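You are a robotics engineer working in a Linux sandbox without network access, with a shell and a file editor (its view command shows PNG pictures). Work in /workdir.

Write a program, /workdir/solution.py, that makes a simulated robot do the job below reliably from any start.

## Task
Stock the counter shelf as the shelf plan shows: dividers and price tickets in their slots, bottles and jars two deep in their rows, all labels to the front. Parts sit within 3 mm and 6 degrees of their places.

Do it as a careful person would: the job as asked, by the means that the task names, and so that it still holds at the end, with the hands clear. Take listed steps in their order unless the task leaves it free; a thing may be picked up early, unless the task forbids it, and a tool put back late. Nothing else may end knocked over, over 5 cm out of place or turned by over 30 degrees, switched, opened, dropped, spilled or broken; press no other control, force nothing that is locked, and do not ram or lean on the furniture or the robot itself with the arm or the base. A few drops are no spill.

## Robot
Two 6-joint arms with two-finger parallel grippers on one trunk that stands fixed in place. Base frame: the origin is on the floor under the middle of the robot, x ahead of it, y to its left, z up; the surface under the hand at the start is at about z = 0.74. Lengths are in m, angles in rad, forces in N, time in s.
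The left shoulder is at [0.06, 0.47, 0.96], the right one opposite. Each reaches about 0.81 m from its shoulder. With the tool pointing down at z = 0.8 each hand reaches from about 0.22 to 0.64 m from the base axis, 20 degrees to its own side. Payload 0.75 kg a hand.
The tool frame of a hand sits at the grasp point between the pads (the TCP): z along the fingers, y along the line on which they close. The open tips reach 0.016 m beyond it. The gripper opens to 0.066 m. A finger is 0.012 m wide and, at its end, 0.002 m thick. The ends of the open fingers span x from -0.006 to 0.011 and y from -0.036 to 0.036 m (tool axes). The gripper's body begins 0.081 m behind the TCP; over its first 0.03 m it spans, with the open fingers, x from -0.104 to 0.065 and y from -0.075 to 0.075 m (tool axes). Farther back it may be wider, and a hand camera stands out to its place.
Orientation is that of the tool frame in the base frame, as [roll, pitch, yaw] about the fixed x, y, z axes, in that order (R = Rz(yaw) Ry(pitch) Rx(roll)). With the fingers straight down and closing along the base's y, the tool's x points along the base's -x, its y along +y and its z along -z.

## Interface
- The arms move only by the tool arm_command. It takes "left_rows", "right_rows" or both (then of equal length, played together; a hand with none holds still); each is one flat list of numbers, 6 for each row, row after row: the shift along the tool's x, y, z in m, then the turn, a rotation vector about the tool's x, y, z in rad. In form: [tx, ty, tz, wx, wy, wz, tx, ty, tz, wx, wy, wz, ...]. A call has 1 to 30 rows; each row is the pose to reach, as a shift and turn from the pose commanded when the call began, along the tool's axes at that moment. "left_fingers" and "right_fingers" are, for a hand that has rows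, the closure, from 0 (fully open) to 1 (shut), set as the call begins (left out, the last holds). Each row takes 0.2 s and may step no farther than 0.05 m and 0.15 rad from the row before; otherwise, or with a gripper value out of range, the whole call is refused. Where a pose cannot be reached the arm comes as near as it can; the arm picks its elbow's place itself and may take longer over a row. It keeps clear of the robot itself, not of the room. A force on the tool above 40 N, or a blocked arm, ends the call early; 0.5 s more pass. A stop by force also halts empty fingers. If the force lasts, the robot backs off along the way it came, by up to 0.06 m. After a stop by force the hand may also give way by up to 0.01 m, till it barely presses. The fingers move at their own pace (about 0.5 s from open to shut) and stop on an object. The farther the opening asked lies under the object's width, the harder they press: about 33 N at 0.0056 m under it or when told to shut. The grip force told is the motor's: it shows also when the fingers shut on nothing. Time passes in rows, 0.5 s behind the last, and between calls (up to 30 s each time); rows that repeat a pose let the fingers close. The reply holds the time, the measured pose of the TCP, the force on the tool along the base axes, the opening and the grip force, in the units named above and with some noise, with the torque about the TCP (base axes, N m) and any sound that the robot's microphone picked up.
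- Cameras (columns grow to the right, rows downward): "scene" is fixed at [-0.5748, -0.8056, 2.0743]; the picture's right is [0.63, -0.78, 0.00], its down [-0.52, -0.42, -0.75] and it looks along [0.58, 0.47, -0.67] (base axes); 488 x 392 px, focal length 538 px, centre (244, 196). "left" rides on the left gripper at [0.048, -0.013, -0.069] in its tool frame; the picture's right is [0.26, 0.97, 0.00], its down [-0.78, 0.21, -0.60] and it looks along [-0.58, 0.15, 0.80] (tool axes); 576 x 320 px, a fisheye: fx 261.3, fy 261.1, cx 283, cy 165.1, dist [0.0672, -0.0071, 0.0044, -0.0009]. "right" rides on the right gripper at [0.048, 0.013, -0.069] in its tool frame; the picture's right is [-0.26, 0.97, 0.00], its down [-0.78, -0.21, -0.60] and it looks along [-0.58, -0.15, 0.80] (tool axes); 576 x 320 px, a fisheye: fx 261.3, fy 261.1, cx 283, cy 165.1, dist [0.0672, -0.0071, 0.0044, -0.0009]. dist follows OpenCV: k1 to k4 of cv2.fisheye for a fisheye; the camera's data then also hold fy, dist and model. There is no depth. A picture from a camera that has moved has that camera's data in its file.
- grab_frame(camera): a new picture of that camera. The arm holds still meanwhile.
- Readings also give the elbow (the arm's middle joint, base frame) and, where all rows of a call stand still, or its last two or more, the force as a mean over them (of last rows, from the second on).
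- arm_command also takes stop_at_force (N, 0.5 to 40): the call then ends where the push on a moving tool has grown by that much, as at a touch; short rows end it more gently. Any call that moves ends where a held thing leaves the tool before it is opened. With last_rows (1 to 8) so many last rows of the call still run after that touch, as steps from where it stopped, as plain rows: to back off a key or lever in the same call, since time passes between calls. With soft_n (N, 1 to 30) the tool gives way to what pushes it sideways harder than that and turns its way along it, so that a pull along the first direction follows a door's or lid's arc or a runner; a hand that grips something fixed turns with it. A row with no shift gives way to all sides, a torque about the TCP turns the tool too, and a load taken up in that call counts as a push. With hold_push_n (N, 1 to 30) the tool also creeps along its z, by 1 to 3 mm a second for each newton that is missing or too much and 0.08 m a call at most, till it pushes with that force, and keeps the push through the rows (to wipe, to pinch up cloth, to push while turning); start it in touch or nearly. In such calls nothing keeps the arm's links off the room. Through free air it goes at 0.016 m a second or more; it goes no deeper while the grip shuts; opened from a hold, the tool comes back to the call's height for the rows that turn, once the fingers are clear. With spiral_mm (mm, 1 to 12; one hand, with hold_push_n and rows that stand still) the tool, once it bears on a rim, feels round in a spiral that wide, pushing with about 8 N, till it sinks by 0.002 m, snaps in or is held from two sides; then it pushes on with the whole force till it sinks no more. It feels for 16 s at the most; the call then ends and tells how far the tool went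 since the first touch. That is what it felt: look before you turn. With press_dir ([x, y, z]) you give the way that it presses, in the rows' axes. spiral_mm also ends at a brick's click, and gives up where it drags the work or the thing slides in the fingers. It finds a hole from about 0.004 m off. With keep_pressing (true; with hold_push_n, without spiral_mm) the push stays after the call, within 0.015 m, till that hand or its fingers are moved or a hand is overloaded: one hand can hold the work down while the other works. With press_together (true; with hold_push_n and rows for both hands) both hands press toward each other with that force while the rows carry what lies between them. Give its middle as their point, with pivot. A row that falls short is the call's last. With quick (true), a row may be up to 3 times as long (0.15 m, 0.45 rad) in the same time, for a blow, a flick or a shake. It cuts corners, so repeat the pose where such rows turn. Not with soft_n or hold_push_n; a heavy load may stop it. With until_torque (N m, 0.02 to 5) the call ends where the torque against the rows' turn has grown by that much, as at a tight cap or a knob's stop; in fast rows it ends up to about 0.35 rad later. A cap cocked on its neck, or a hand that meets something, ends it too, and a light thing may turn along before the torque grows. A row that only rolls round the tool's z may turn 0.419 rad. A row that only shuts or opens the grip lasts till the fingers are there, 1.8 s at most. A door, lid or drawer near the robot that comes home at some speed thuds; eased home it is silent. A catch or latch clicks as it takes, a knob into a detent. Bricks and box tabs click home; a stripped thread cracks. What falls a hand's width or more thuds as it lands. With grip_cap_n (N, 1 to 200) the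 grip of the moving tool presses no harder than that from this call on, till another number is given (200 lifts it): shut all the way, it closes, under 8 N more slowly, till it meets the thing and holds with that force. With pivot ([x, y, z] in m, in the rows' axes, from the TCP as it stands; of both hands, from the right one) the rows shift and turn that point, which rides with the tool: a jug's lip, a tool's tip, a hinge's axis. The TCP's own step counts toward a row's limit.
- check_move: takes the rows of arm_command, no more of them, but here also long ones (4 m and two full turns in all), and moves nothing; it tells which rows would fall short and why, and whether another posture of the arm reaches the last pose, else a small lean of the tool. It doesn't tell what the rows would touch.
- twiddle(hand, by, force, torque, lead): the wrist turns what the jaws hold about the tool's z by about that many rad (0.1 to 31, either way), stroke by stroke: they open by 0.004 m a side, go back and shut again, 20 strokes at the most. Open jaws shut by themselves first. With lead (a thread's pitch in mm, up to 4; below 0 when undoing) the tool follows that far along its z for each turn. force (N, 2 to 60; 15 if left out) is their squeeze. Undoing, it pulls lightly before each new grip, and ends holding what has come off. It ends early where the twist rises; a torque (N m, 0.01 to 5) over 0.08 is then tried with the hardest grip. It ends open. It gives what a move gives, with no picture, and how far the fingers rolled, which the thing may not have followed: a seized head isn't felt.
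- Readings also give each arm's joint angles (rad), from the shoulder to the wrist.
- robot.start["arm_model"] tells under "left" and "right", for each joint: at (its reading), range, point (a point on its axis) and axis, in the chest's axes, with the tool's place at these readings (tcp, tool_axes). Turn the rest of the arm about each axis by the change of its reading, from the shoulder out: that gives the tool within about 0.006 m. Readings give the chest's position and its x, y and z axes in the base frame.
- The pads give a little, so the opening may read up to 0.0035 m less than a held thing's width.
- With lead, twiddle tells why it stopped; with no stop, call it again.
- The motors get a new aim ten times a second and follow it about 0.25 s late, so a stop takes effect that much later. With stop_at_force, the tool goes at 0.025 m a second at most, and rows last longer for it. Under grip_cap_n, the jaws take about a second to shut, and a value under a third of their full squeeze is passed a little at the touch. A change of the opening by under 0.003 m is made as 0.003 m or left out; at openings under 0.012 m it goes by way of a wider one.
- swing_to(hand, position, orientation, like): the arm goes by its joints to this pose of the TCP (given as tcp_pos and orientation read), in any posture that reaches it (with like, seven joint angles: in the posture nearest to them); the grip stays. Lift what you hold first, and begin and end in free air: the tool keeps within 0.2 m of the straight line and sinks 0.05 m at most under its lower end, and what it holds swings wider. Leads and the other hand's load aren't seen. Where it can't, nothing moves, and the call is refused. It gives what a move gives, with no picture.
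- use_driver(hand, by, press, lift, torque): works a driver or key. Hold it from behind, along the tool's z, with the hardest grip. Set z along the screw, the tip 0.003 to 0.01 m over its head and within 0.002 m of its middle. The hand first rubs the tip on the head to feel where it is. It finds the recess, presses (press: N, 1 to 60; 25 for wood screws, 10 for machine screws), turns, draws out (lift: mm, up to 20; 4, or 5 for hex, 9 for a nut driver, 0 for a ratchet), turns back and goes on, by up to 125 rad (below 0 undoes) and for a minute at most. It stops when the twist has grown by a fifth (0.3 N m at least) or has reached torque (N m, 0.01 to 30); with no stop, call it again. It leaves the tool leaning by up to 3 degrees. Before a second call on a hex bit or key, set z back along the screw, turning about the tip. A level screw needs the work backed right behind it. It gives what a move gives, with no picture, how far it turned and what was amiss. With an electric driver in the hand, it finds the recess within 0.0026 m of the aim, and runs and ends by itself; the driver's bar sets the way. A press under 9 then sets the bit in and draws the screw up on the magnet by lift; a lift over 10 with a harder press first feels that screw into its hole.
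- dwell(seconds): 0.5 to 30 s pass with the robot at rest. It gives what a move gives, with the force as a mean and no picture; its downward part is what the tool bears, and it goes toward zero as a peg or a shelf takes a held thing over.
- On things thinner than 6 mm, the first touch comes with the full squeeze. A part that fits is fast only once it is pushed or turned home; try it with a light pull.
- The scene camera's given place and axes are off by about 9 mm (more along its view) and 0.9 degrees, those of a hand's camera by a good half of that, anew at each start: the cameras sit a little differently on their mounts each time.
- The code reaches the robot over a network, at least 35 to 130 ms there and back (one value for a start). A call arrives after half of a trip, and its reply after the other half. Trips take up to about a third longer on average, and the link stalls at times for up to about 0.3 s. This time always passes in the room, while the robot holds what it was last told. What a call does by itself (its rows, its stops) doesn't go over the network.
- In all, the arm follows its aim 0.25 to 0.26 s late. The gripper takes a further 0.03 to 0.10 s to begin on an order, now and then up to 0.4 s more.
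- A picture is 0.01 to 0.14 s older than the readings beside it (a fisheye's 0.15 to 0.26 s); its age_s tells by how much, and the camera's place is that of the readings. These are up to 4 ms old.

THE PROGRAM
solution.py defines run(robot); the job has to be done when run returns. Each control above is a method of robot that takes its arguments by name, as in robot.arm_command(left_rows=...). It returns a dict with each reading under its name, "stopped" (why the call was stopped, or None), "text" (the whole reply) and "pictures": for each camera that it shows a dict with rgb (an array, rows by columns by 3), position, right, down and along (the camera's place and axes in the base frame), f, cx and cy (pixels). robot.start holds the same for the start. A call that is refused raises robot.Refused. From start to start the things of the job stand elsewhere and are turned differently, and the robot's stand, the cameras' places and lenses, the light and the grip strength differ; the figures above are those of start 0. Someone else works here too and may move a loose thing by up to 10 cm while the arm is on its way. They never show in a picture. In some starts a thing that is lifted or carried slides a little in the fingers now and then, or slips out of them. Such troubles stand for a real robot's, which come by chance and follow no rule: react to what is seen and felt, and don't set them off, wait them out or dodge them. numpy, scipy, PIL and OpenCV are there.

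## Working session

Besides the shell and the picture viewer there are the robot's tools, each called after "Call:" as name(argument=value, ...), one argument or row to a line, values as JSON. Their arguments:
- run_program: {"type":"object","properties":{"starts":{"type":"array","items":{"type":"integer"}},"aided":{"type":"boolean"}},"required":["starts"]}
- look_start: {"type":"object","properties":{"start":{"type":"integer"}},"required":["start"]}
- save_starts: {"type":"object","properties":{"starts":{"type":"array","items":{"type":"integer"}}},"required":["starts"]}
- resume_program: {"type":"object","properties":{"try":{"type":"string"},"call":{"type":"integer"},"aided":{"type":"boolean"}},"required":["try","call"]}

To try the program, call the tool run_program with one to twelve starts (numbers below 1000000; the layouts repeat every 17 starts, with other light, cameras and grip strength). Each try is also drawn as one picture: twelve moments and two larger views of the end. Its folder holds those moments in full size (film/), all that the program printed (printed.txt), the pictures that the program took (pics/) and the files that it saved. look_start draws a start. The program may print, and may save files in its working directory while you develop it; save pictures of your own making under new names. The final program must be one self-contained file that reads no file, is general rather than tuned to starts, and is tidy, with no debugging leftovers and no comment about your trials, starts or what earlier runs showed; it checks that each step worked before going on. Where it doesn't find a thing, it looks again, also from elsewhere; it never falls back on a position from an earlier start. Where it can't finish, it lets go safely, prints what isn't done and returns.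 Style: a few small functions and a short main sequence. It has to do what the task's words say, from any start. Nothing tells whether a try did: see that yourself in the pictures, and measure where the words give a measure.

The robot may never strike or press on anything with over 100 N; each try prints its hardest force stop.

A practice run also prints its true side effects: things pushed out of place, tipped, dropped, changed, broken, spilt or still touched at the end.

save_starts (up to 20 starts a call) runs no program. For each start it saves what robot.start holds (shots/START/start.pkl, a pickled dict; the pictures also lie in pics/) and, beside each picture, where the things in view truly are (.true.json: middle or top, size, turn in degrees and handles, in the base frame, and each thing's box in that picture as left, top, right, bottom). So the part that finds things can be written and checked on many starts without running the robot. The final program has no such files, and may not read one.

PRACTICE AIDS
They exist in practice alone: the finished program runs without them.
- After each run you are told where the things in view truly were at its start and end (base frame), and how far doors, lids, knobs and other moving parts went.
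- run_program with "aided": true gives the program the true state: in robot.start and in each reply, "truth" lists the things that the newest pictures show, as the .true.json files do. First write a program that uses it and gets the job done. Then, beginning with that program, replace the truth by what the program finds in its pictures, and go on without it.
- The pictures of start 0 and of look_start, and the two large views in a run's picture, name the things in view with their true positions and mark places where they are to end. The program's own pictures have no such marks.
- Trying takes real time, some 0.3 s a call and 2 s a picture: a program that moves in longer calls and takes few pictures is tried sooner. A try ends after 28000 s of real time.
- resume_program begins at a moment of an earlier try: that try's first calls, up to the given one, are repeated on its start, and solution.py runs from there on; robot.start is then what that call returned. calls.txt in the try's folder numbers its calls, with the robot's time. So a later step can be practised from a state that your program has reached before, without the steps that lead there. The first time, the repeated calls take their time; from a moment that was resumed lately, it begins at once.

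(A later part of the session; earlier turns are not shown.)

```bash
cd /workdir && ls && wc -l src/*.py dev/*.py && cat src/a_geometry.py src/b_view.py
```

```text
build.py
cam.py
dev
ex1.py
ex2.py
ex3.py
kin.py
lib.py
mlib.py
mont.py
off.py
ov.py
pics
plot.py
runs
shots
solution.py
src
start0
tl.py
tmp
vis.py
   197 src/a_geometry.py
   113 src/b_view.py
   328 src/c_arm.py
   195 src/d_shelf.py
   194 src/e_things.py
    42 src/f_aLabels.py
   139 src/f_containers.py
   119 src/g_scene.py
   149 src/h_plan.py
   214 src/i_moves.py
   157 src/j_main.py
   123 dev/common.py
    49 dev/div1.py
    10 dev/full.py
    36 dev/ins1.py
    58 dev/ins2.py
    45 dev/ins3.py
    21 dev/probe.py
    48 dev/rec.py
    19 dev/settle1.py
    52 dev/stall.py
    14 dev/surv2.py
    34 dev/survey.py
  2356 total
"""Stock the counter shelf: dividers, price tickets, bottles and jars, as the shelf plan shows.

All places are in the shelf's frame: origin under the middle of the red rail's front, x into the
shelf, y to the left, z up from the floor. Each arm first calibrates itself on the shelf's edges.
"""
from contextlib import suppress

import cv2
import numpy as np
from scipy.ndimage import gaussian_filter1d
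from scipy.spatial.transform import Rotation

X, Y, Z = np.eye(3)


class Trouble(Exception):
    """A step did not work."""


# ---------------------------------------------------------------- poses

def turn(axis, angle):
    """Rotation matrices about axis 0, 1 or 2, for any array of angles."""
    R = np.zeros(np.shape(angle) + (3, 3))
    i, j = (axis + 1) % 3, (axis + 2) % 3
    R[..., axis, axis] = 1
    R[..., i, i] = R[..., j, j] = np.cos(angle)
    R[..., j, i] = np.sin(angle)
    R[..., i, j] = -np.sin(angle)
    return R


def pose(p=(0, 0, 0), R=np.eye(3)):
    p, R = np.asarray(p, float), np.asarray(R, float)
    T = np.zeros(np.broadcast_shapes(p.shape[:-1], R.shape[:-2]) + (4, 4))
    T[..., :3, :3], T[..., :3, 3], T[..., 3, 3] = R, p, 1
    return T


def upright(x, y, z, yaw=0.):
    return pose((x, y, z), turn(2, yaw))


def inv(T):
    return np.linalg.inv(T)


def apply(T, points):
    return np.asarray(points, float) @ np.swapaxes(T[..., :3, :3], -1, -2) + (T[..., None, :3, 3] if T.ndim > 2 else T[:3, 3])


def shifted(T, by):
    return pose(T[..., :3, 3] + by, T[..., :3, :3])


def nudge(T, twist):
    """T after a shift and a turn along its own axes."""
    return T @ pose(twist[:3], cv2.Rodrigues(np.array(twist[3:6], float))[0])


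def between(A, B):
    """The twist with which nudge takes A to B."""
    D = inv(A) @ B
    return np.concatenate([D[..., :3, 3], Rotation.from_matrix(D[..., :3, :3]).as_rotvec()], -1)


def yaw_of(T):
    return np.arctan2(T[..., 1, 0], T[..., 0, 0])


def wrap(angle):
    return (angle + np.pi) % (2 * np.pi) - np.pi


def unit(v):
    return v / np.linalg.norm(v, axis=-1, keepdims=True)


def aim(heading, tilt, roll=0.):
    """Tool axes leaning by tilt from straight down toward heading. At roll 0 the camera is underneath."""
    return turn(2, heading) @ turn(1, np.pi - np.asarray(tilt)) @ turn(2, roll)


def lattice(*axes):
    return np.stack(np.meshgrid(*axes, indexing='ij'), -1).reshape(-1, len(axes))


def jacobian(f, x, step=1e-5):
    r = f(x)
    return r, np.stack([(f(x + step * e) - r) / step for e in np.eye(len(x))], -1)


def solve(f, spread, x=None, rounds=3, outlier=1.):
    """Robust least squares on f(x), with x held near zero by its spread. Gives x, its information and f(x)."""
    spread = np.asarray(spread, float)
    x = np.zeros(len(spread)) if x is None else x
    for _ in range(rounds):
        r, J = jacobian(f, x)
        w = 1 / (1 + (r / outlier) ** 2)
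        H = J.T @ (J * w[:, None]) + np.diag(spread ** -2)
        x = x - np.linalg.solve(H, J.T @ (w * r) + x / spread ** 2)
    return x, H, f(x)


# ---------------------------------------------------------------- solids

def block(low, high, T=np.eye(4)):
    """A solid is its middle's pose, its half sizes and a radius that is added round about its z."""
    low, high = np.array(low, float), np.array(high, float)
    return T @ pose((low + high) / 2), abs(high - low) / 2, 0.


def column(radius, low, high, T):
    return T @ pose((0, 0, (low + high) / 2)), np.array([0, 0, (high - low) / 2]), radius


def ball(middle, radius):
    return pose(middle), np.zeros(3), radius


def skin(solid):
    """Points spread over a solid's surface."""
    T, half, radius = solid
    grid = lattice(np.linspace(-1, 1, 3 if radius else 5), (-1, 0, 1), (-1, 0, 1))
    return apply(T, grid * half + radius * unit(grid * (1, 1, 0) + 1e-9))


def distance(points, solid):
    T, half, radius = solid
    if not half.any():
        return np.linalg.norm(points - T[:3, 3], axis=-1) - radius
    d = abs((points - T[:3, 3]) @ T[:3, :3]) - half
    side = np.hypot(np.maximum(d[..., 0], 0), np.maximum(d[..., 1], 0)) - radius
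    return np.hypot(np.maximum(side, 0), np.maximum(d[..., 2], 0)) + np.minimum(np.maximum(side, d[..., 2]), 0)


def gap(points, radii, solids, most=.04):
    """The least distance from balls to solids, up to most."""
    out = np.full(points.shape[:-2], most)
    if points.size:
        low, high = points.reshape((-1,) + points.shape[-2:]).min(0), points.reshape((-1,) + points.shape[-2:]).max(0)
        for T, half, radius in solids:
            size = abs(T[:3, :3]) @ half + radius + most + radii[:, None]
            near = ((low < T[:3, 3] + size) & (high > T[:3, 3] - size)).all(1)
            if near.any():
                out = np.minimum(out, (distance(points[..., near, :], (T, half, radius)) - radii[near]).min(-1))
    return out


def hidden(eye, points, solids):
    """Which points lie behind one of the solids, as seen from eye."""
    out = np.zeros(np.broadcast_shapes(np.shape(eye), points.shape)[:-1], bool)
    for T, half, radius in solids:
        start, way = (eye - T[:3, 3]) @ T[:3, :3], (points - eye) @ T[:3, :3] + 1e-12
        size = half + (radius, radius, 0 if half.any() else radius)
        a, b = (-size - start) / way, (size - start) / way
        enter, leave = np.minimum(a, b), np.maximum(a, b)
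        if radius:
            flat = (way[..., :2] ** 2).sum(-1)
            mid = -(way * start)[..., :2].sum(-1) / flat
            spread = np.sqrt(np.maximum(mid ** 2 - ((start[..., :2] ** 2).sum(-1) - radius ** 2) / flat, 0))
            enter[..., 0], leave[..., 0] = mid - spread, mid + spread
        enter, leave = enter.max(-1), leave.min(-1)
        out |= (enter < leave) & (leave > 0) & (enter < 1 - .002 / np.linalg.norm(way, axis=-1))
    return out


# ---------------------------------------------------------------- kinematics

LIMITS = np.array([[-3.054, -1.815, .035, -3.054, -1.833, -3.054], [3.054, 1.222, 3.107, 3.054, 1.85, 3.054]])
UPPER_ARM, ELBOW_BEND, FOREARM, HAND = np.hypot(.0595, .3), np.arctan2(.0595, .3), .3, .1998


def shoulder(side):
    return np.array([.06, .47 * side, .96])


def links(side, q):
    """Frames of the elbow, the wrist and the tool for joint angles q, in the base frame."""
    upper = turn(2, -side * q[..., 0]) @ turn(1, q[..., 1])
    elbow = pose(shoulder(side) + upper @ (.0595, 0, .3), upper @ turn(1, q[..., 2]))
    wrist = elbow @ pose((0, 0, FOREARM), turn(2, -side * q[..., 3]) @ turn(1, q[..., 4]))
    return elbow, wrist, wrist @ pose((0, 0, HAND), turn(2, -side * q[..., 5]))


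def inverse_kinematics(side, T):
    """Joint angles for tool poses T, with the elbow up and the wrist bent forward; nan out of reach."""
    w = T[..., :3, 3] - HAND * T[..., :3, 2] - shoulder(side)
    heading, r = np.arctan2(w[..., 1], w[..., 0]), np.hypot(w[..., 0], w[..., 1])
    c = (r ** 2 + w[..., 2] ** 2 - UPPER_ARM ** 2 - FOREARM ** 2) / (2 * UPPER_ARM * FOREARM)
    bend = np.arccos(np.where(abs(c) < 1, c, np.nan))
    lean = np.arctan2(r, w[..., 2]) - np.arctan2(FOREARM * np.sin(bend), UPPER_ARM + FOREARM * c)
    M = np.swapaxes(turn(2, heading) @ turn(1, lean + bend), -1, -2) @ T[..., :3, :3]
    return np.stack([-side * heading, lean - ELBOW_BEND, bend + ELBOW_BEND, -side * np.arctan2(M[..., 1, 2], M[..., 0, 2]),
                     np.arccos(np.clip(M[..., 2, 2], -1, 1)), -side * np.arctan2(M[..., 2, 1], -M[..., 2, 0])], -1)


# ---------------------------------------------------------------- pictures

# A finger in the tool frame, y from its pad: two convex parts, and the corners of its outline.
FINGER_PARTS = [np.array([[9.2, 0, 16], [-1.1, 0, 16], [-26, 6, -60], [-26, 24, -60], [21.5, 25.5, -42], [21, 3, -40]]) / 1000,
                np.array([[x, y, z] for x, z in [(0, -70), (0, -40), (22, -40), (28, -47), (29, -56), (27, -70)] for y in (3, 25)]) / 1000]
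FINGER_OUTLINE = np.array([[16.3, 15.6, -20], [9, .06, 16], [-1.18, -.11, 15.64], [-16.35, 3.78, -30]]) / 1000


def both_fingers(points, opening):
    return [(points + Y * opening / 2) * (1, side, 1) for side in (1, -1)]


class View:
    """A picture of a hand's fisheye camera; T is the camera's place."""

    def __init__(self, picture, arm):
        self.rgb = picture['rgb'].astype(np.float32)
        self.focal = np.array([picture['f'], picture['fy']])
        self.centre = np.array([picture['cx'], picture['cy']]) - .5
        self.lens = np.r_[np.array(picture['dist'])[::-1], 1]
        self.q, self.opening, self.screens = arm.q, arm.opening, arm.other.solids()
        self.locate(arm)

    def locate(self, arm):
        """Take the camera's place and the fingers' shadow from the arm's present calibration."""
        self.mount, self.T = arm.mount, arm.tool(self.q) @ arm.mount
        mask = np.zeros(self.rgb.shape[:2], np.uint8)
        t = np.linspace(0, 1, 9)[:, None, None, None]
        for part in FINGER_PARTS:
            for V in both_fingers(part, self.opening):
                uv = self.project((V[:, None] * t + V * (1 - t)).reshape(-1, 3), self.mount)
                cv2.fillConvexPoly(mask, cv2.convexHull(np.int32(uv.clip(-900, 1500))), 1)
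        v, u = np.indices(mask.shape)
        mask[np.hypot(u - self.centre[0], v - self.centre[1]) > 298] = 1
        mask[[0, -1]] = mask[:, [0, -1]] = 1
        self.free = np.float32(cv2.dilate(mask, np.ones((7, 7))) == 0)
        self.brightness = np.percentile(self.rgb[self.free > 0].mean(1), 60)

    def project(self, points, T=None):
        T = self.T if T is None else T
        P = (np.asarray(points, float) - T[:3, 3]) @ T[:3, :3]
        r = np.hypot(P[..., 0], P[..., 1]) + 1e-12
        angle = np.minimum(np.arctan2(r, P[..., 2]), 1.5)
        return P[..., :2] * (angle * np.polyval(self.lens, angle ** 2) / r)[..., None] * self.focal + self.centre

    def from_above(self, middle, span, z):
        """The level z round a point as a map with a pixel to the millimetre: red, green, blue, and whether it shows."""
        steps = np.arange(int(span * 2000)) / 1000 - span
        grid = lattice(steps + middle[1], steps + middle[0], [z])[:, [1, 0, 2]]
        return sample(np.dstack([self.rgb, self.free]), self.project(grid)).reshape(len(steps), -1, 4)

    def sees(self, uv):
        return sample(self.free, uv) > .99

    def shows(self, points, solids):
        return self.sees(self.project(points)) & ~hidden(self.T[:3, 3], points, [*solids, *self.screens])


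def sample(image, uv):
    uv = np.asarray(uv, np.float32)
    flat = uv.reshape(-1, 2)
    padded = np.concatenate([flat, np.zeros((1024 - len(flat) % 1024, 2), np.float32)]).reshape(-1, 1024, 2)
    out = cv2.remap(image, padded, None, cv2.INTER_LINEAR)
    return out.reshape((-1,) + image.shape[2:])[:len(flat)].reshape(uv.shape[:-1] + image.shape[2:])


def edge(a, b, count, inward=(0, 0, 0), colour=(0, 0, 0)):
    """Rows of point, direction, inward direction and the step in colour that is met on going inward."""
    a, b = np.array(a, float), np.array(b, float)
    t = (np.arange(count)[:, None] + .5) / count
    return np.c_[a + t * (b - a), np.tile(np.r_[unit(b - a), inward, colour], (count, 1))]


def edge_normals(view, edges, T):
    """Pixels of the edge points and the inward normals there, for a camera at T."""
    uv = view.project(edges[:, :3], T)
    normal = unit(view.project(edges[:, :3] + 1e-3 * edges[:, 3:6], T) - uv + 1e-9)[:, ::-1] * (1, -1)
    inward = ((view.project(edges[:, :3] + 1e-3 * edges[:, 6:9], T) - uv) * normal).sum(1)
    return uv, normal * np.where(inward < 0, -1, 1)[:, None]


def strips(image, uv, normal, reach):
    """The picture along each normal in half pixels, averaged a little along the edge."""
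    steps = np.arange(-reach - 2, reach + 2.01, .5)
    along = normal[:, None, None, ::-1] * (1, -1) * np.array([-1.5, 0, 1.5])[:, None, None]
    values = sample(image, uv[:, None, None] + steps[:, None] * normal[:, None, None] + along).mean(1)
    return steps, gaussian_filter1d(values, 1.2, axis=1)


def strongest(steps, slope, reach):
    """Place and height of each row's best peak within reach; the height is 0 where there is none."""
    slope = np.where(abs(steps) <= reach + .5, slope, -1e9)
    k = np.argmax(slope * np.exp(-.15 * (steps / reach) ** 2), 1)
    a, b, c = (slope[np.arange(len(k)), k + i] for i in (-1, 0, 1))
    peak = (np.minimum(a, c) > -1e8) & (b >= np.maximum(a, c))
    return steps[k] + .25 * peak * (a - c) / np.minimum(a - 2 * b + c, -1e-6), b * peak


def edge_slopes(view, edges, uv, normal, reach):
    """The step in colour along each normal: of the kind that the edge names, or of any kind if it names none."""
    steps, values = strips(view.rgb, uv, normal, reach)
    slope = 2 * np.gradient(values, axis=1)
    named = np.einsum('nsc,nc->ns', slope, edges[:, 9:12])
    return steps, np.where(edges[:, 9:12].any(1)[:, None], named, np.linalg.norm(slope, axis=2) / 1.7)


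def find_edges(view, edges, T, reach):
    """Seek each edge point along its normal. Gives the pixels found, the normals and the edges' strength."""
    uv, normal = edge_normals(view, edges, T)
    offset, strength = strongest(*edge_slopes(view, edges, uv, normal, reach), reach)
    return uv + offset[:, None] * normal, normal, strength
```

```bash
cd /workdir && cat src/c_arm.py
```

```text
# ---------------------------------------------------------------- an arm

OPEN, PAD, ELBOW_ROOM, SHOULDER_TORQUE = .066, np.array([.004, 0, .011]), .014, 15
# Balls (x, y, z, radius) in the tool frame: along a finger's two ridges and its knuckle, and in the left hand's body.
FINGER_BALLS = np.array([(x, 1 + .22 * d, 15 - d, 1.5 + .2 * d) for d in (0, 3, 7, 12, 18, 25, 34, 45, 58)
                         for x in (8, -.14 * d)] + [(17, 14, -53, 13), (10, 14, -70, 14), (-13, 14, -62, 14)]) / 1000
HAND_BALLS = np.array([(0, y, -102, 26) for y in (-54, -27, 0, 27, 54)] + [(52, -13, -82, 15), (36, -13, -95, 13)]
                      + [(-80, y, -118, 27) for y in (-14, 14)] + [(-48, 0, -125, 26), (0, 0, -150, 42), (0, 0, -200, 45)]) / 1000
# The trunk in the base frame: its bar, and the two shoulders on it.
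TRUNK = [block((-.3, -.62, 0), (.177, .62, .84))] + [solid for side in (1, -1) for solid in (
    block((-.1, .4 * side, 0), (.162, .54 * side, .9)), column(.08, -.2, .06, pose(shoulder(side))))]


def hand_balls(opening, side):
    return (np.vstack([*both_fingers(FINGER_BALLS[:, :3], opening), HAND_BALLS[:, :3] * (1, side, 1)]),
            np.r_[FINGER_BALLS[:, 3], FINGER_BALLS[:, 3], HAND_BALLS[:, 3]])


def comfort(q):
    """How far joint angles keep from their limits, a straight elbow and a straight wrist; -1 out of reach."""
    margins = np.concatenate([q - LIMITS[0] - .08, LIMITS[1] - q - (.08, .04, .08, .08, .08, .08), (q[..., 2:3] - ELBOW_BEND - .18) * .45, q[..., 4:5] - .18], -1)
    return np.nan_to_num(margins.min(-1), nan=-1)


def smooth(path):
    ease = comfort(path)
    return ease.min() > min(-.07, ease[0] - .05) and abs(np.diff(path, axis=0)).max() < .3


class Arm:
    """One arm with its calibration. q is what the motors read, T the true place of the tool, hold the load's place in it."""

    def __init__(self, robot, name):
        self.robot, self.name, self.side = robot, name, 1 if name == 'left' else -1
        self.base, self.offset = np.eye(4), np.zeros(6)
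        along, right = unit(np.array([-.577, .153 * self.side, .802])), np.array([.256 * self.side, .967, 0])
        right = unit(right - along * (right @ along))
        self.mount = pose((.048, -.013 * self.side, -.0695), np.c_[right, np.cross(along, right), along])
        self.heading, self.bias = np.ones(6), np.zeros(6)
        self.other = self.load = self.hold = self.open_view = None
        self.stopped = False
        self.read(robot.start)
        self.command = self.target = self.q

    def read(self, reply):
        """Take the readings; the finer reading of the TCP smooths the encoders' steps."""
        q = np.delete(reply[self.name + '_joint angles'], 2)
        at = np.array(reply[self.name + '_tcp_pos'])
        self.q = q + solve(lambda d: (links(self.side, q + d)[2][:3, 3] - at) / .00015, [.0006] * 6, rounds=1, outlier=1e3)[0]
        self.opening = reply[self.name + '_opening']
        if self.load:
            self.load.T = self.T @ self.hold

    def hear(self, reply):
        """Take the readings of both arms, since one that rests still creeps."""
        self.other.read(reply)
        self.read(reply)

    def tool(self, q):
        return self.base @ links(self.side, q + self.offset)[2]

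    @property
    def T(self):
        return self.tool(self.q)

    @property
    def shoulder(self):
        return apply(self.base, shoulder(self.side))

    def home(self, R=None):
        """The posture with the hand before its shoulder, pointing down or with these axes."""
        T = self.base @ pose((.24, .47 * self.side, 1.06), aim(0, 0))
        return self.joints(T if R is None else pose(T[:3, 3], R))

    def joints(self, T):
        return inverse_kinematics(self.side, inv(self.base) @ T) - self.offset

    def drawn_in(self, T, stretch=.595):
        """Tool poses moved level toward the shoulder as far as it takes to bring them within reach."""
        w = T[..., :3, 3] - HAND * T[..., :3, 2] - self.shoulder
        out = np.hypot(w[..., 0], w[..., 1])
        too_far = np.maximum(out - np.sqrt(np.maximum(stretch ** 2 - w[..., 2] ** 2, 0)), 0)
        return shifted(T, -w * (1, 1, 0) * (too_far / out)[..., None])

    def raised(self, T, height):
        """Joint angles for a tool pose, with only the shoulder lifted by this height."""
        return self.joints(T) - np.eye(6)[1] * height / np.hypot(*(T[:2, 3] - self.shoulder[:2]))

    def balls(self, q, opening):
        """Middles and radii of balls that fill the forearm, the fingers and the hand."""
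        elbow, _, tool = (self.base @ T for T in links(self.side, q + self.offset))
        forearm = apply(elbow, np.outer(np.linspace(.05, FOREARM, 7), Z))
        local, radii = hand_balls(opening, self.side)
        return np.concatenate([forearm, apply(tool, local)], -2), np.r_[[.04] * 7, radii]

    def solids(self, q=None, opening=None, room=0):
        balls = self.balls(self.q if q is None else q, self.opening if opening is None else opening)
        return [ball(middle, radius + room) for middle, radius in zip(*balls)]

    def clearance(self, q, opening, solids, load=None):
        """The room between the arm and the solids or the trunk. The load's pose is given in the tool frame."""
        solids = [*solids, *((self.base @ T, half, radius) for T, half, radius in TRUNK)]
        room = gap(*self.balls(q, opening), solids)
        for points in map(skin, load.solids() if load else ()):
            room = np.minimum(room, gap(apply(self.tool(q), points), np.zeros(len(points)), solids))
        return room

    def overload(self, q, load):
        """By how much the torque on the shoulder passes what it can lift, in N m; it can still hold and lower more."""
        reaches = [np.linalg.norm(T[..., :2, 3] - shoulder(self.side)[:2], axis=-1) for T in links(self.side, q)]
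        return 10.8 * reaches[0] + 13.7 * reaches[1] + (5.9 + load.WEIGHT) * reaches[2] - SHOULDER_TORQUE

    def spared(self, path, load):
        """A path on which an overloaded shoulder never has to rise. The load goes the same way, but the hand swings round it,
        so that the elbow lifts."""
        if not load or not load.HEAVY:
            return path
        lean = np.maximum.accumulate(np.where(self.overload(path, load) > 0, path[:, 1], -np.inf))
        spare, path = path[:, 1] < lean, path.copy()
        if spare.any():
            T, lean = self.tool(path[spare]), lean[spare] + self.offset[1] + ELBOW_BEND
            axis, wrist = (T @ load.T)[:, :3, 3] - self.shoulder, T[:, :3, 3] - HAND * T[:, :3, 2] - self.shoulder
            out = UPPER_ARM * np.sin(lean) + np.sqrt((FOREARM ** 2 - (wrist[:, 2] - UPPER_ARM * np.cos(lean)) ** 2).clip(0))
            far, lever = axis[:, :2] @ (1, 1j), (axis - wrist)[:, :2] @ (1, 1j)
            angle = np.arccos(((abs(far) ** 2 + abs(lever) ** 2 - out ** 2) / (2 * abs(far * lever))).clip(-1, 1))
            now, pivot = np.angle(lever / far), pose(axis + self.shoulder)
            path[spare] = self.joints(pivot @ pose((0, 0, 0), turn(2, np.copysign(angle, now[0]) - now)) @ inv(pivot) @ T)
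        return path

    def look(self):
        return View(self.robot.grab_frame(camera=self.name)['pictures'][self.name], self)

    def lag(self, q, heading):
        """By how much joints that move this way rest off their command, from friction and weight."""
        out = np.hypot(*(links(self.side, q)[1][:2, 3] - shoulder(self.side)[:2]))
        rising = np.array([.002, .012 + .066 * out, .016, .002, .002, .003])
        falling = np.array([-.002, .004, .001, -.001, -.002, -.003])
        torque = -jacobian(lambda q: self.tool(q)[2:3, 3], q)[1][0] * self.load.WEIGHT if self.load else 0
        return np.where(heading < 0, rising, falling) + torque * np.array([0, .008, 0, .035, .02, 0]) + self.bias

    def swing(self, q):
        """Go by the joints; from then on the pose that the robot holds as commanded is known."""
        T = links(self.side, q)[2]
        try:
            self.hear(self.robot.swing_to(hand=self.name, position=T[:3, 3].tolist(), like=np.insert(q, 2, 0).tolist(),
                                          orientation=Rotation.from_matrix(T[:3, :3]).as_euler('xyz').tolist()))
        except self.robot.Refused as refusal:
            raise Trouble(f'the {self.name} arm cannot swing: {refusal}')
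        self.command, self.target, self.stopped = q, self.q, False

    def send(self, commands, opening=None):
        """Play joint commands as rows, putting in more rows where a step would be too long."""
        rows, options = [self.command], {}
        for q in commands:
            step = between(*links(self.side, np.array([rows[-1], q]))[2])
            count = int(max(np.linalg.norm(step[:3]) / .04, np.linalg.norm(step[3:]) / .12)) + 1
            rows += list(np.linspace(rows[-1], q, count + 1)[1:])
        if opening is not None:
            options[self.name + '_fingers'] = float(np.clip(1 - opening / OPEN, 0, 1))
        for first in range(0, len(rows) - 1, 30):
            poses = links(self.side, np.array(rows[first:first + 31]))[2]
            options[self.name + '_rows'] = between(poses[0], poses[1:]).ravel().tolist()
            reply = self.robot.arm_command(**options)
            self.hear(reply)
            self.command = rows[first + len(poses) - 1]
            if reply['stopped'] or 'out of reach' in reply['text']:
                self.command, self.target, self.stopped = self.q, self.q, True
                raise Trouble(f'the {self.name} arm has stopped: {reply["stopped"] or "out of reach"}')

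    def grip(self, opening):
        self.send([self.command] * 2, opening)

    def holds(self, thing):
        return abs(self.opening - thing.GRIPPED) < .002 + .05 * thing.GRIPPED

    def in_hand(self):
        """The load, with its pose given in the tool frame."""
        return self.load and type(self.load)(self.hold)

    def follow(self, path, pressing=False):
        """Lead the joints along a path, with each command set ahead by the joint's lag. A pressing arm keeps its shoulder's weight on."""
        commands, before = [], self.target
        for q in path:
            moving = abs(q - before) > .001
            self.heading = np.where(moving, np.sign(q - before), self.heading)
            self.heading[1] = 1 if pressing else self.heading[1]
            before = np.where(moving, q, before)
            commands.append(q - self.lag(q, self.heading))
        self.target = path[-1]
        self.send(commands + commands[-1:])

    def straight(self, q, goal):
        """Joint angles along the tool's straight way from q to a pose."""
        start = self.tool(q)
        step = between(start, goal)
        t = np.linspace(0, 1, int(max(np.linalg.norm(step[:3]) / .005, np.linalg.norm(step[3:]) / .03)) + 2)[:, None]
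        return self.joints(start @ pose(t * step[:3], Rotation.from_rotvec(t * step[3:]).as_matrix()))

    def paced(self, path, pace):
        """The path in rows that each move the tool by about pace."""
        T = self.tool(path)
        step = between(T[:-1], T[1:])
        size = np.max([np.linalg.norm(step[:, :3], axis=1), np.linalg.norm(step[:, 3:], axis=1) / 3, abs(np.diff(path, axis=0)).max(1) / 4], 0)
        length = np.r_[0, np.cumsum(size + 1e-9)]
        at = np.linspace(0, length[-1], int(length[-1] / pace) + 2)[1:]
        return np.stack([np.interp(at, length, joint) for joint in path.T], 1)

    def trace(self, path, pace, pressing=False):
        if np.isnan(path).any():
            raise Trouble(f'the {self.name} arm does not reach that far')
        self.follow(self.paced(path, pace), pressing)

    def line(self, goal, pace=.012, pressing=False):
        self.trace(self.straight(self.target, goal), pace, pressing)

    def ease(self, q, pace):
        """Go to a posture nearby, with all joints moving evenly."""
        self.follow(self.paced(np.array([self.target, q]), pace))

    def upward(self, q, height, load):
        return self.spared(self.straight(q, self.drawn_in(shifted(self.tool(q), Z * height), .604)), load)

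    def rise(self, height):
        self.trace(self.upward(self.target, height, self.in_hand()), .005)

    def miss(self, target, point):
        """How far a point of the tool frame rests off the arc on which the shoulder lowers it through its place, and how far above."""
        now, there, lower = apply(self.tool(np.array([self.q, target, target + np.eye(6)[1] * .001])), [point])[:, 0]
        return now - there - (lower - there) * (1, 1, 0) * (now - there)[2] / (lower - there)[2]

    def settle(self, target, point, within, tries=5):
        """Rest with a point of the tool frame at its place for these joint angles. Joints stick, so each try starts afresh from above."""
        goal = self.tool(target)
        back = self.joints(self.drawn_in(shifted(goal, Z * .008), .604)) - target
        back[2:] = np.copysign(np.maximum(abs(back[2:]), .014), back[2:])
        for attempt in range(tries + 1):
            if attempt:
                self.follow([target + back * s for s in (1, 1, .7, .45, .25, .1, 0)])
            else:
                self.ease(target, .004)
            miss = self.miss(target, point)
            if np.linalg.norm(miss / within) < 1:
                return
            if attempt and np.linalg.norm(miss) > .012:
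                raise Trouble(f'the {self.name} hand is held up by something')
            self.bias = self.bias + .5 * (self.q - target).clip(-.02, .02)

    def levelled(self, path):
        """A path with the wrist set so that what is upright at its start stays upright."""
        T = self.tool(path)
        up = T[:, :3, :3] @ T[0, 2, :3]
        swing = unit(np.cross(up, Z) + 1e-12) * np.arccos(up[:, 2:].clip(-1, 1))
        R = Rotation.from_rotvec(swing - np.linspace(0, 1, len(path))[:, None] * swing[-1]).as_matrix() @ T[:, :3, :3]
        return self.joints(pose(T[:, :3, 3] + HAND * (R[:, :, 2] - T[:, :3, 2]), R))

    def across(self, start, goal, load):
        """The joints' even way between two postures, with a load kept level; a light one only if the wrist allows it."""
        path = np.linspace(start, goal, 40)
        level = self.levelled(path) if load else path
        return path if load and not load.HEAVY and not smooth(level) else level

    def direct_route(self, start, goal, solids, opening, load):
        """Legs of a clear way between two postures: up, back or aside, then across, and down again."""
        ends = self.tool(np.array([start, goal]))
        margins = np.minimum(self.clearance(np.array([start, goal]), opening, solids, load) - .004, .018)
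        out = (ends[:, :3, 3] - self.shoulder) * (1, 1, 0)
        inward = unit(out) * np.linalg.norm(out, axis=1).min() - out
        for aside, height in lattice((0, .08 * self.side), np.arange(ends[:, 2, 3].min(), 1.25, .025)):
            for back, stretch in (0, .602), (0, .56), (0, .5), (-.07 * ends[:, :3, 2], .58), (inward, .602):
                tops = self.drawn_in(shifted(ends, np.outer(np.maximum(height - ends[:, 2, 3], 0), Z) + back + aside * Y), stretch)
                up, down = self.straight(start, tops[0]), self.straight(goal, tops[1])[::-1]
                if smooth(up) and smooth(down):
                    path = np.vstack([up, self.across(up[-1], down[0], load), down])
                    path = self.spared(path, load) if smooth(path) else path
                    legs = np.split(path, [len(up), -len(down)])
                    if smooth(path) and abs(path[-1] - goal).max() < .02 and all(
                            self.clearance(legs[k], opening, solids, load).min() > margin for k, margin in ((1, .018), (0, margins[0]), (2, margins[1]))):
                        return [leg for leg in legs if np.ptp(leg, axis=0).max() > .01] or [np.array([start, goal])]
        return None

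    def route(self, start, goal, solids, opening=OPEN, load=None):
        """Legs of a clear way between two postures, by way of home where need be; None if there is none."""
        if np.isnan([start, goal]).any():
            return None
        legs = self.direct_route(start, goal, solids, opening, load)
        if legs:
            return legs
        home = self.home(self.tool(start)[:3, :3] if load else None)
        legs = comfort(home) > 0 and self.direct_route(start, home, solids, opening, load)
        rest = legs and self.direct_route(home, goal, solids, opening, load)
        return legs + rest if rest else None

    def way_to(self, goal, solids):
        return self.route(self.target, goal, solids, self.opening, self.in_hand())

    def go(self, goal, solids):
        """Go to a posture by a clear way, more slowly with a load."""
        legs = self.way_to(goal, solids)
        if legs is None:
            raise Trouble(f'the {self.name} arm finds no clear way')
        self.bias = np.zeros(6)
        self.follow(np.vstack([np.vstack([self.paced(leg, .024 if self.load else .036), leg[-1]]) for leg in legs]))

    def face(self, marks, toward, reach, solids):
        """Go where the camera shows the marks past the fingers, as nearly as can be from this far off in the direction toward.
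        Tells whether there is such a place."""
        choices = lattice(np.radians(np.arange(-180, 180, 12)), np.radians(np.arange(0, 111, 10)), np.radians([0, 90, 180, 270]),
                          (-.3, -.08, .15), (.8, 1, 1.25, 1.6, 2.1))
        R = aim(*choices[:, :3].T)
        camera = R @ self.mount[:3, :3]
        back = -camera @ turn(0, -choices[:, 3])[:, :, 2:]
        eyes = np.mean(marks, 0) + back[..., 0] * reach * choices[:, 4:]
        q = self.joints(pose(eyes - R @ self.mount[:3, 3], R))
        cost = (3 * ((back[..., 0] - unit(np.array(toward, float))) ** 2).sum(1) + abs(np.log(choices[:, 4])) + .3 * abs(choices[:, 3] + .08)
                + .05 * abs(q - self.q).sum(1) + .1 * np.maximum(abs(q[:, 3]) - 1.5, 0))
        fit = np.flatnonzero(comfort(q) > 0)
        fit = fit[np.argsort(cost[fit])][:2000]
        fit = fit[self.clearance(q[fit], OPEN, solids) > .022]
        shown = self.open_view.sees(self.open_view.project((marks - eyes[fit, None]) @ camera[fit], np.eye(4)))
        screens = [solid for solid in solids if solid[1].any() and distance(marks, solid).min() > 0]
        shown &= ~hidden(eyes[fit, None], marks, screens + self.other.solids())
        for k in fit[np.argsort(cost[fit] - 3 * shown.mean(1))][:12]:
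            if self.route(self.target, q[k], solids):
                if self.opening < OPEN - .003:
                    self.grip(OPEN)
                self.go(q[k], solids)
                return True
        return False
```

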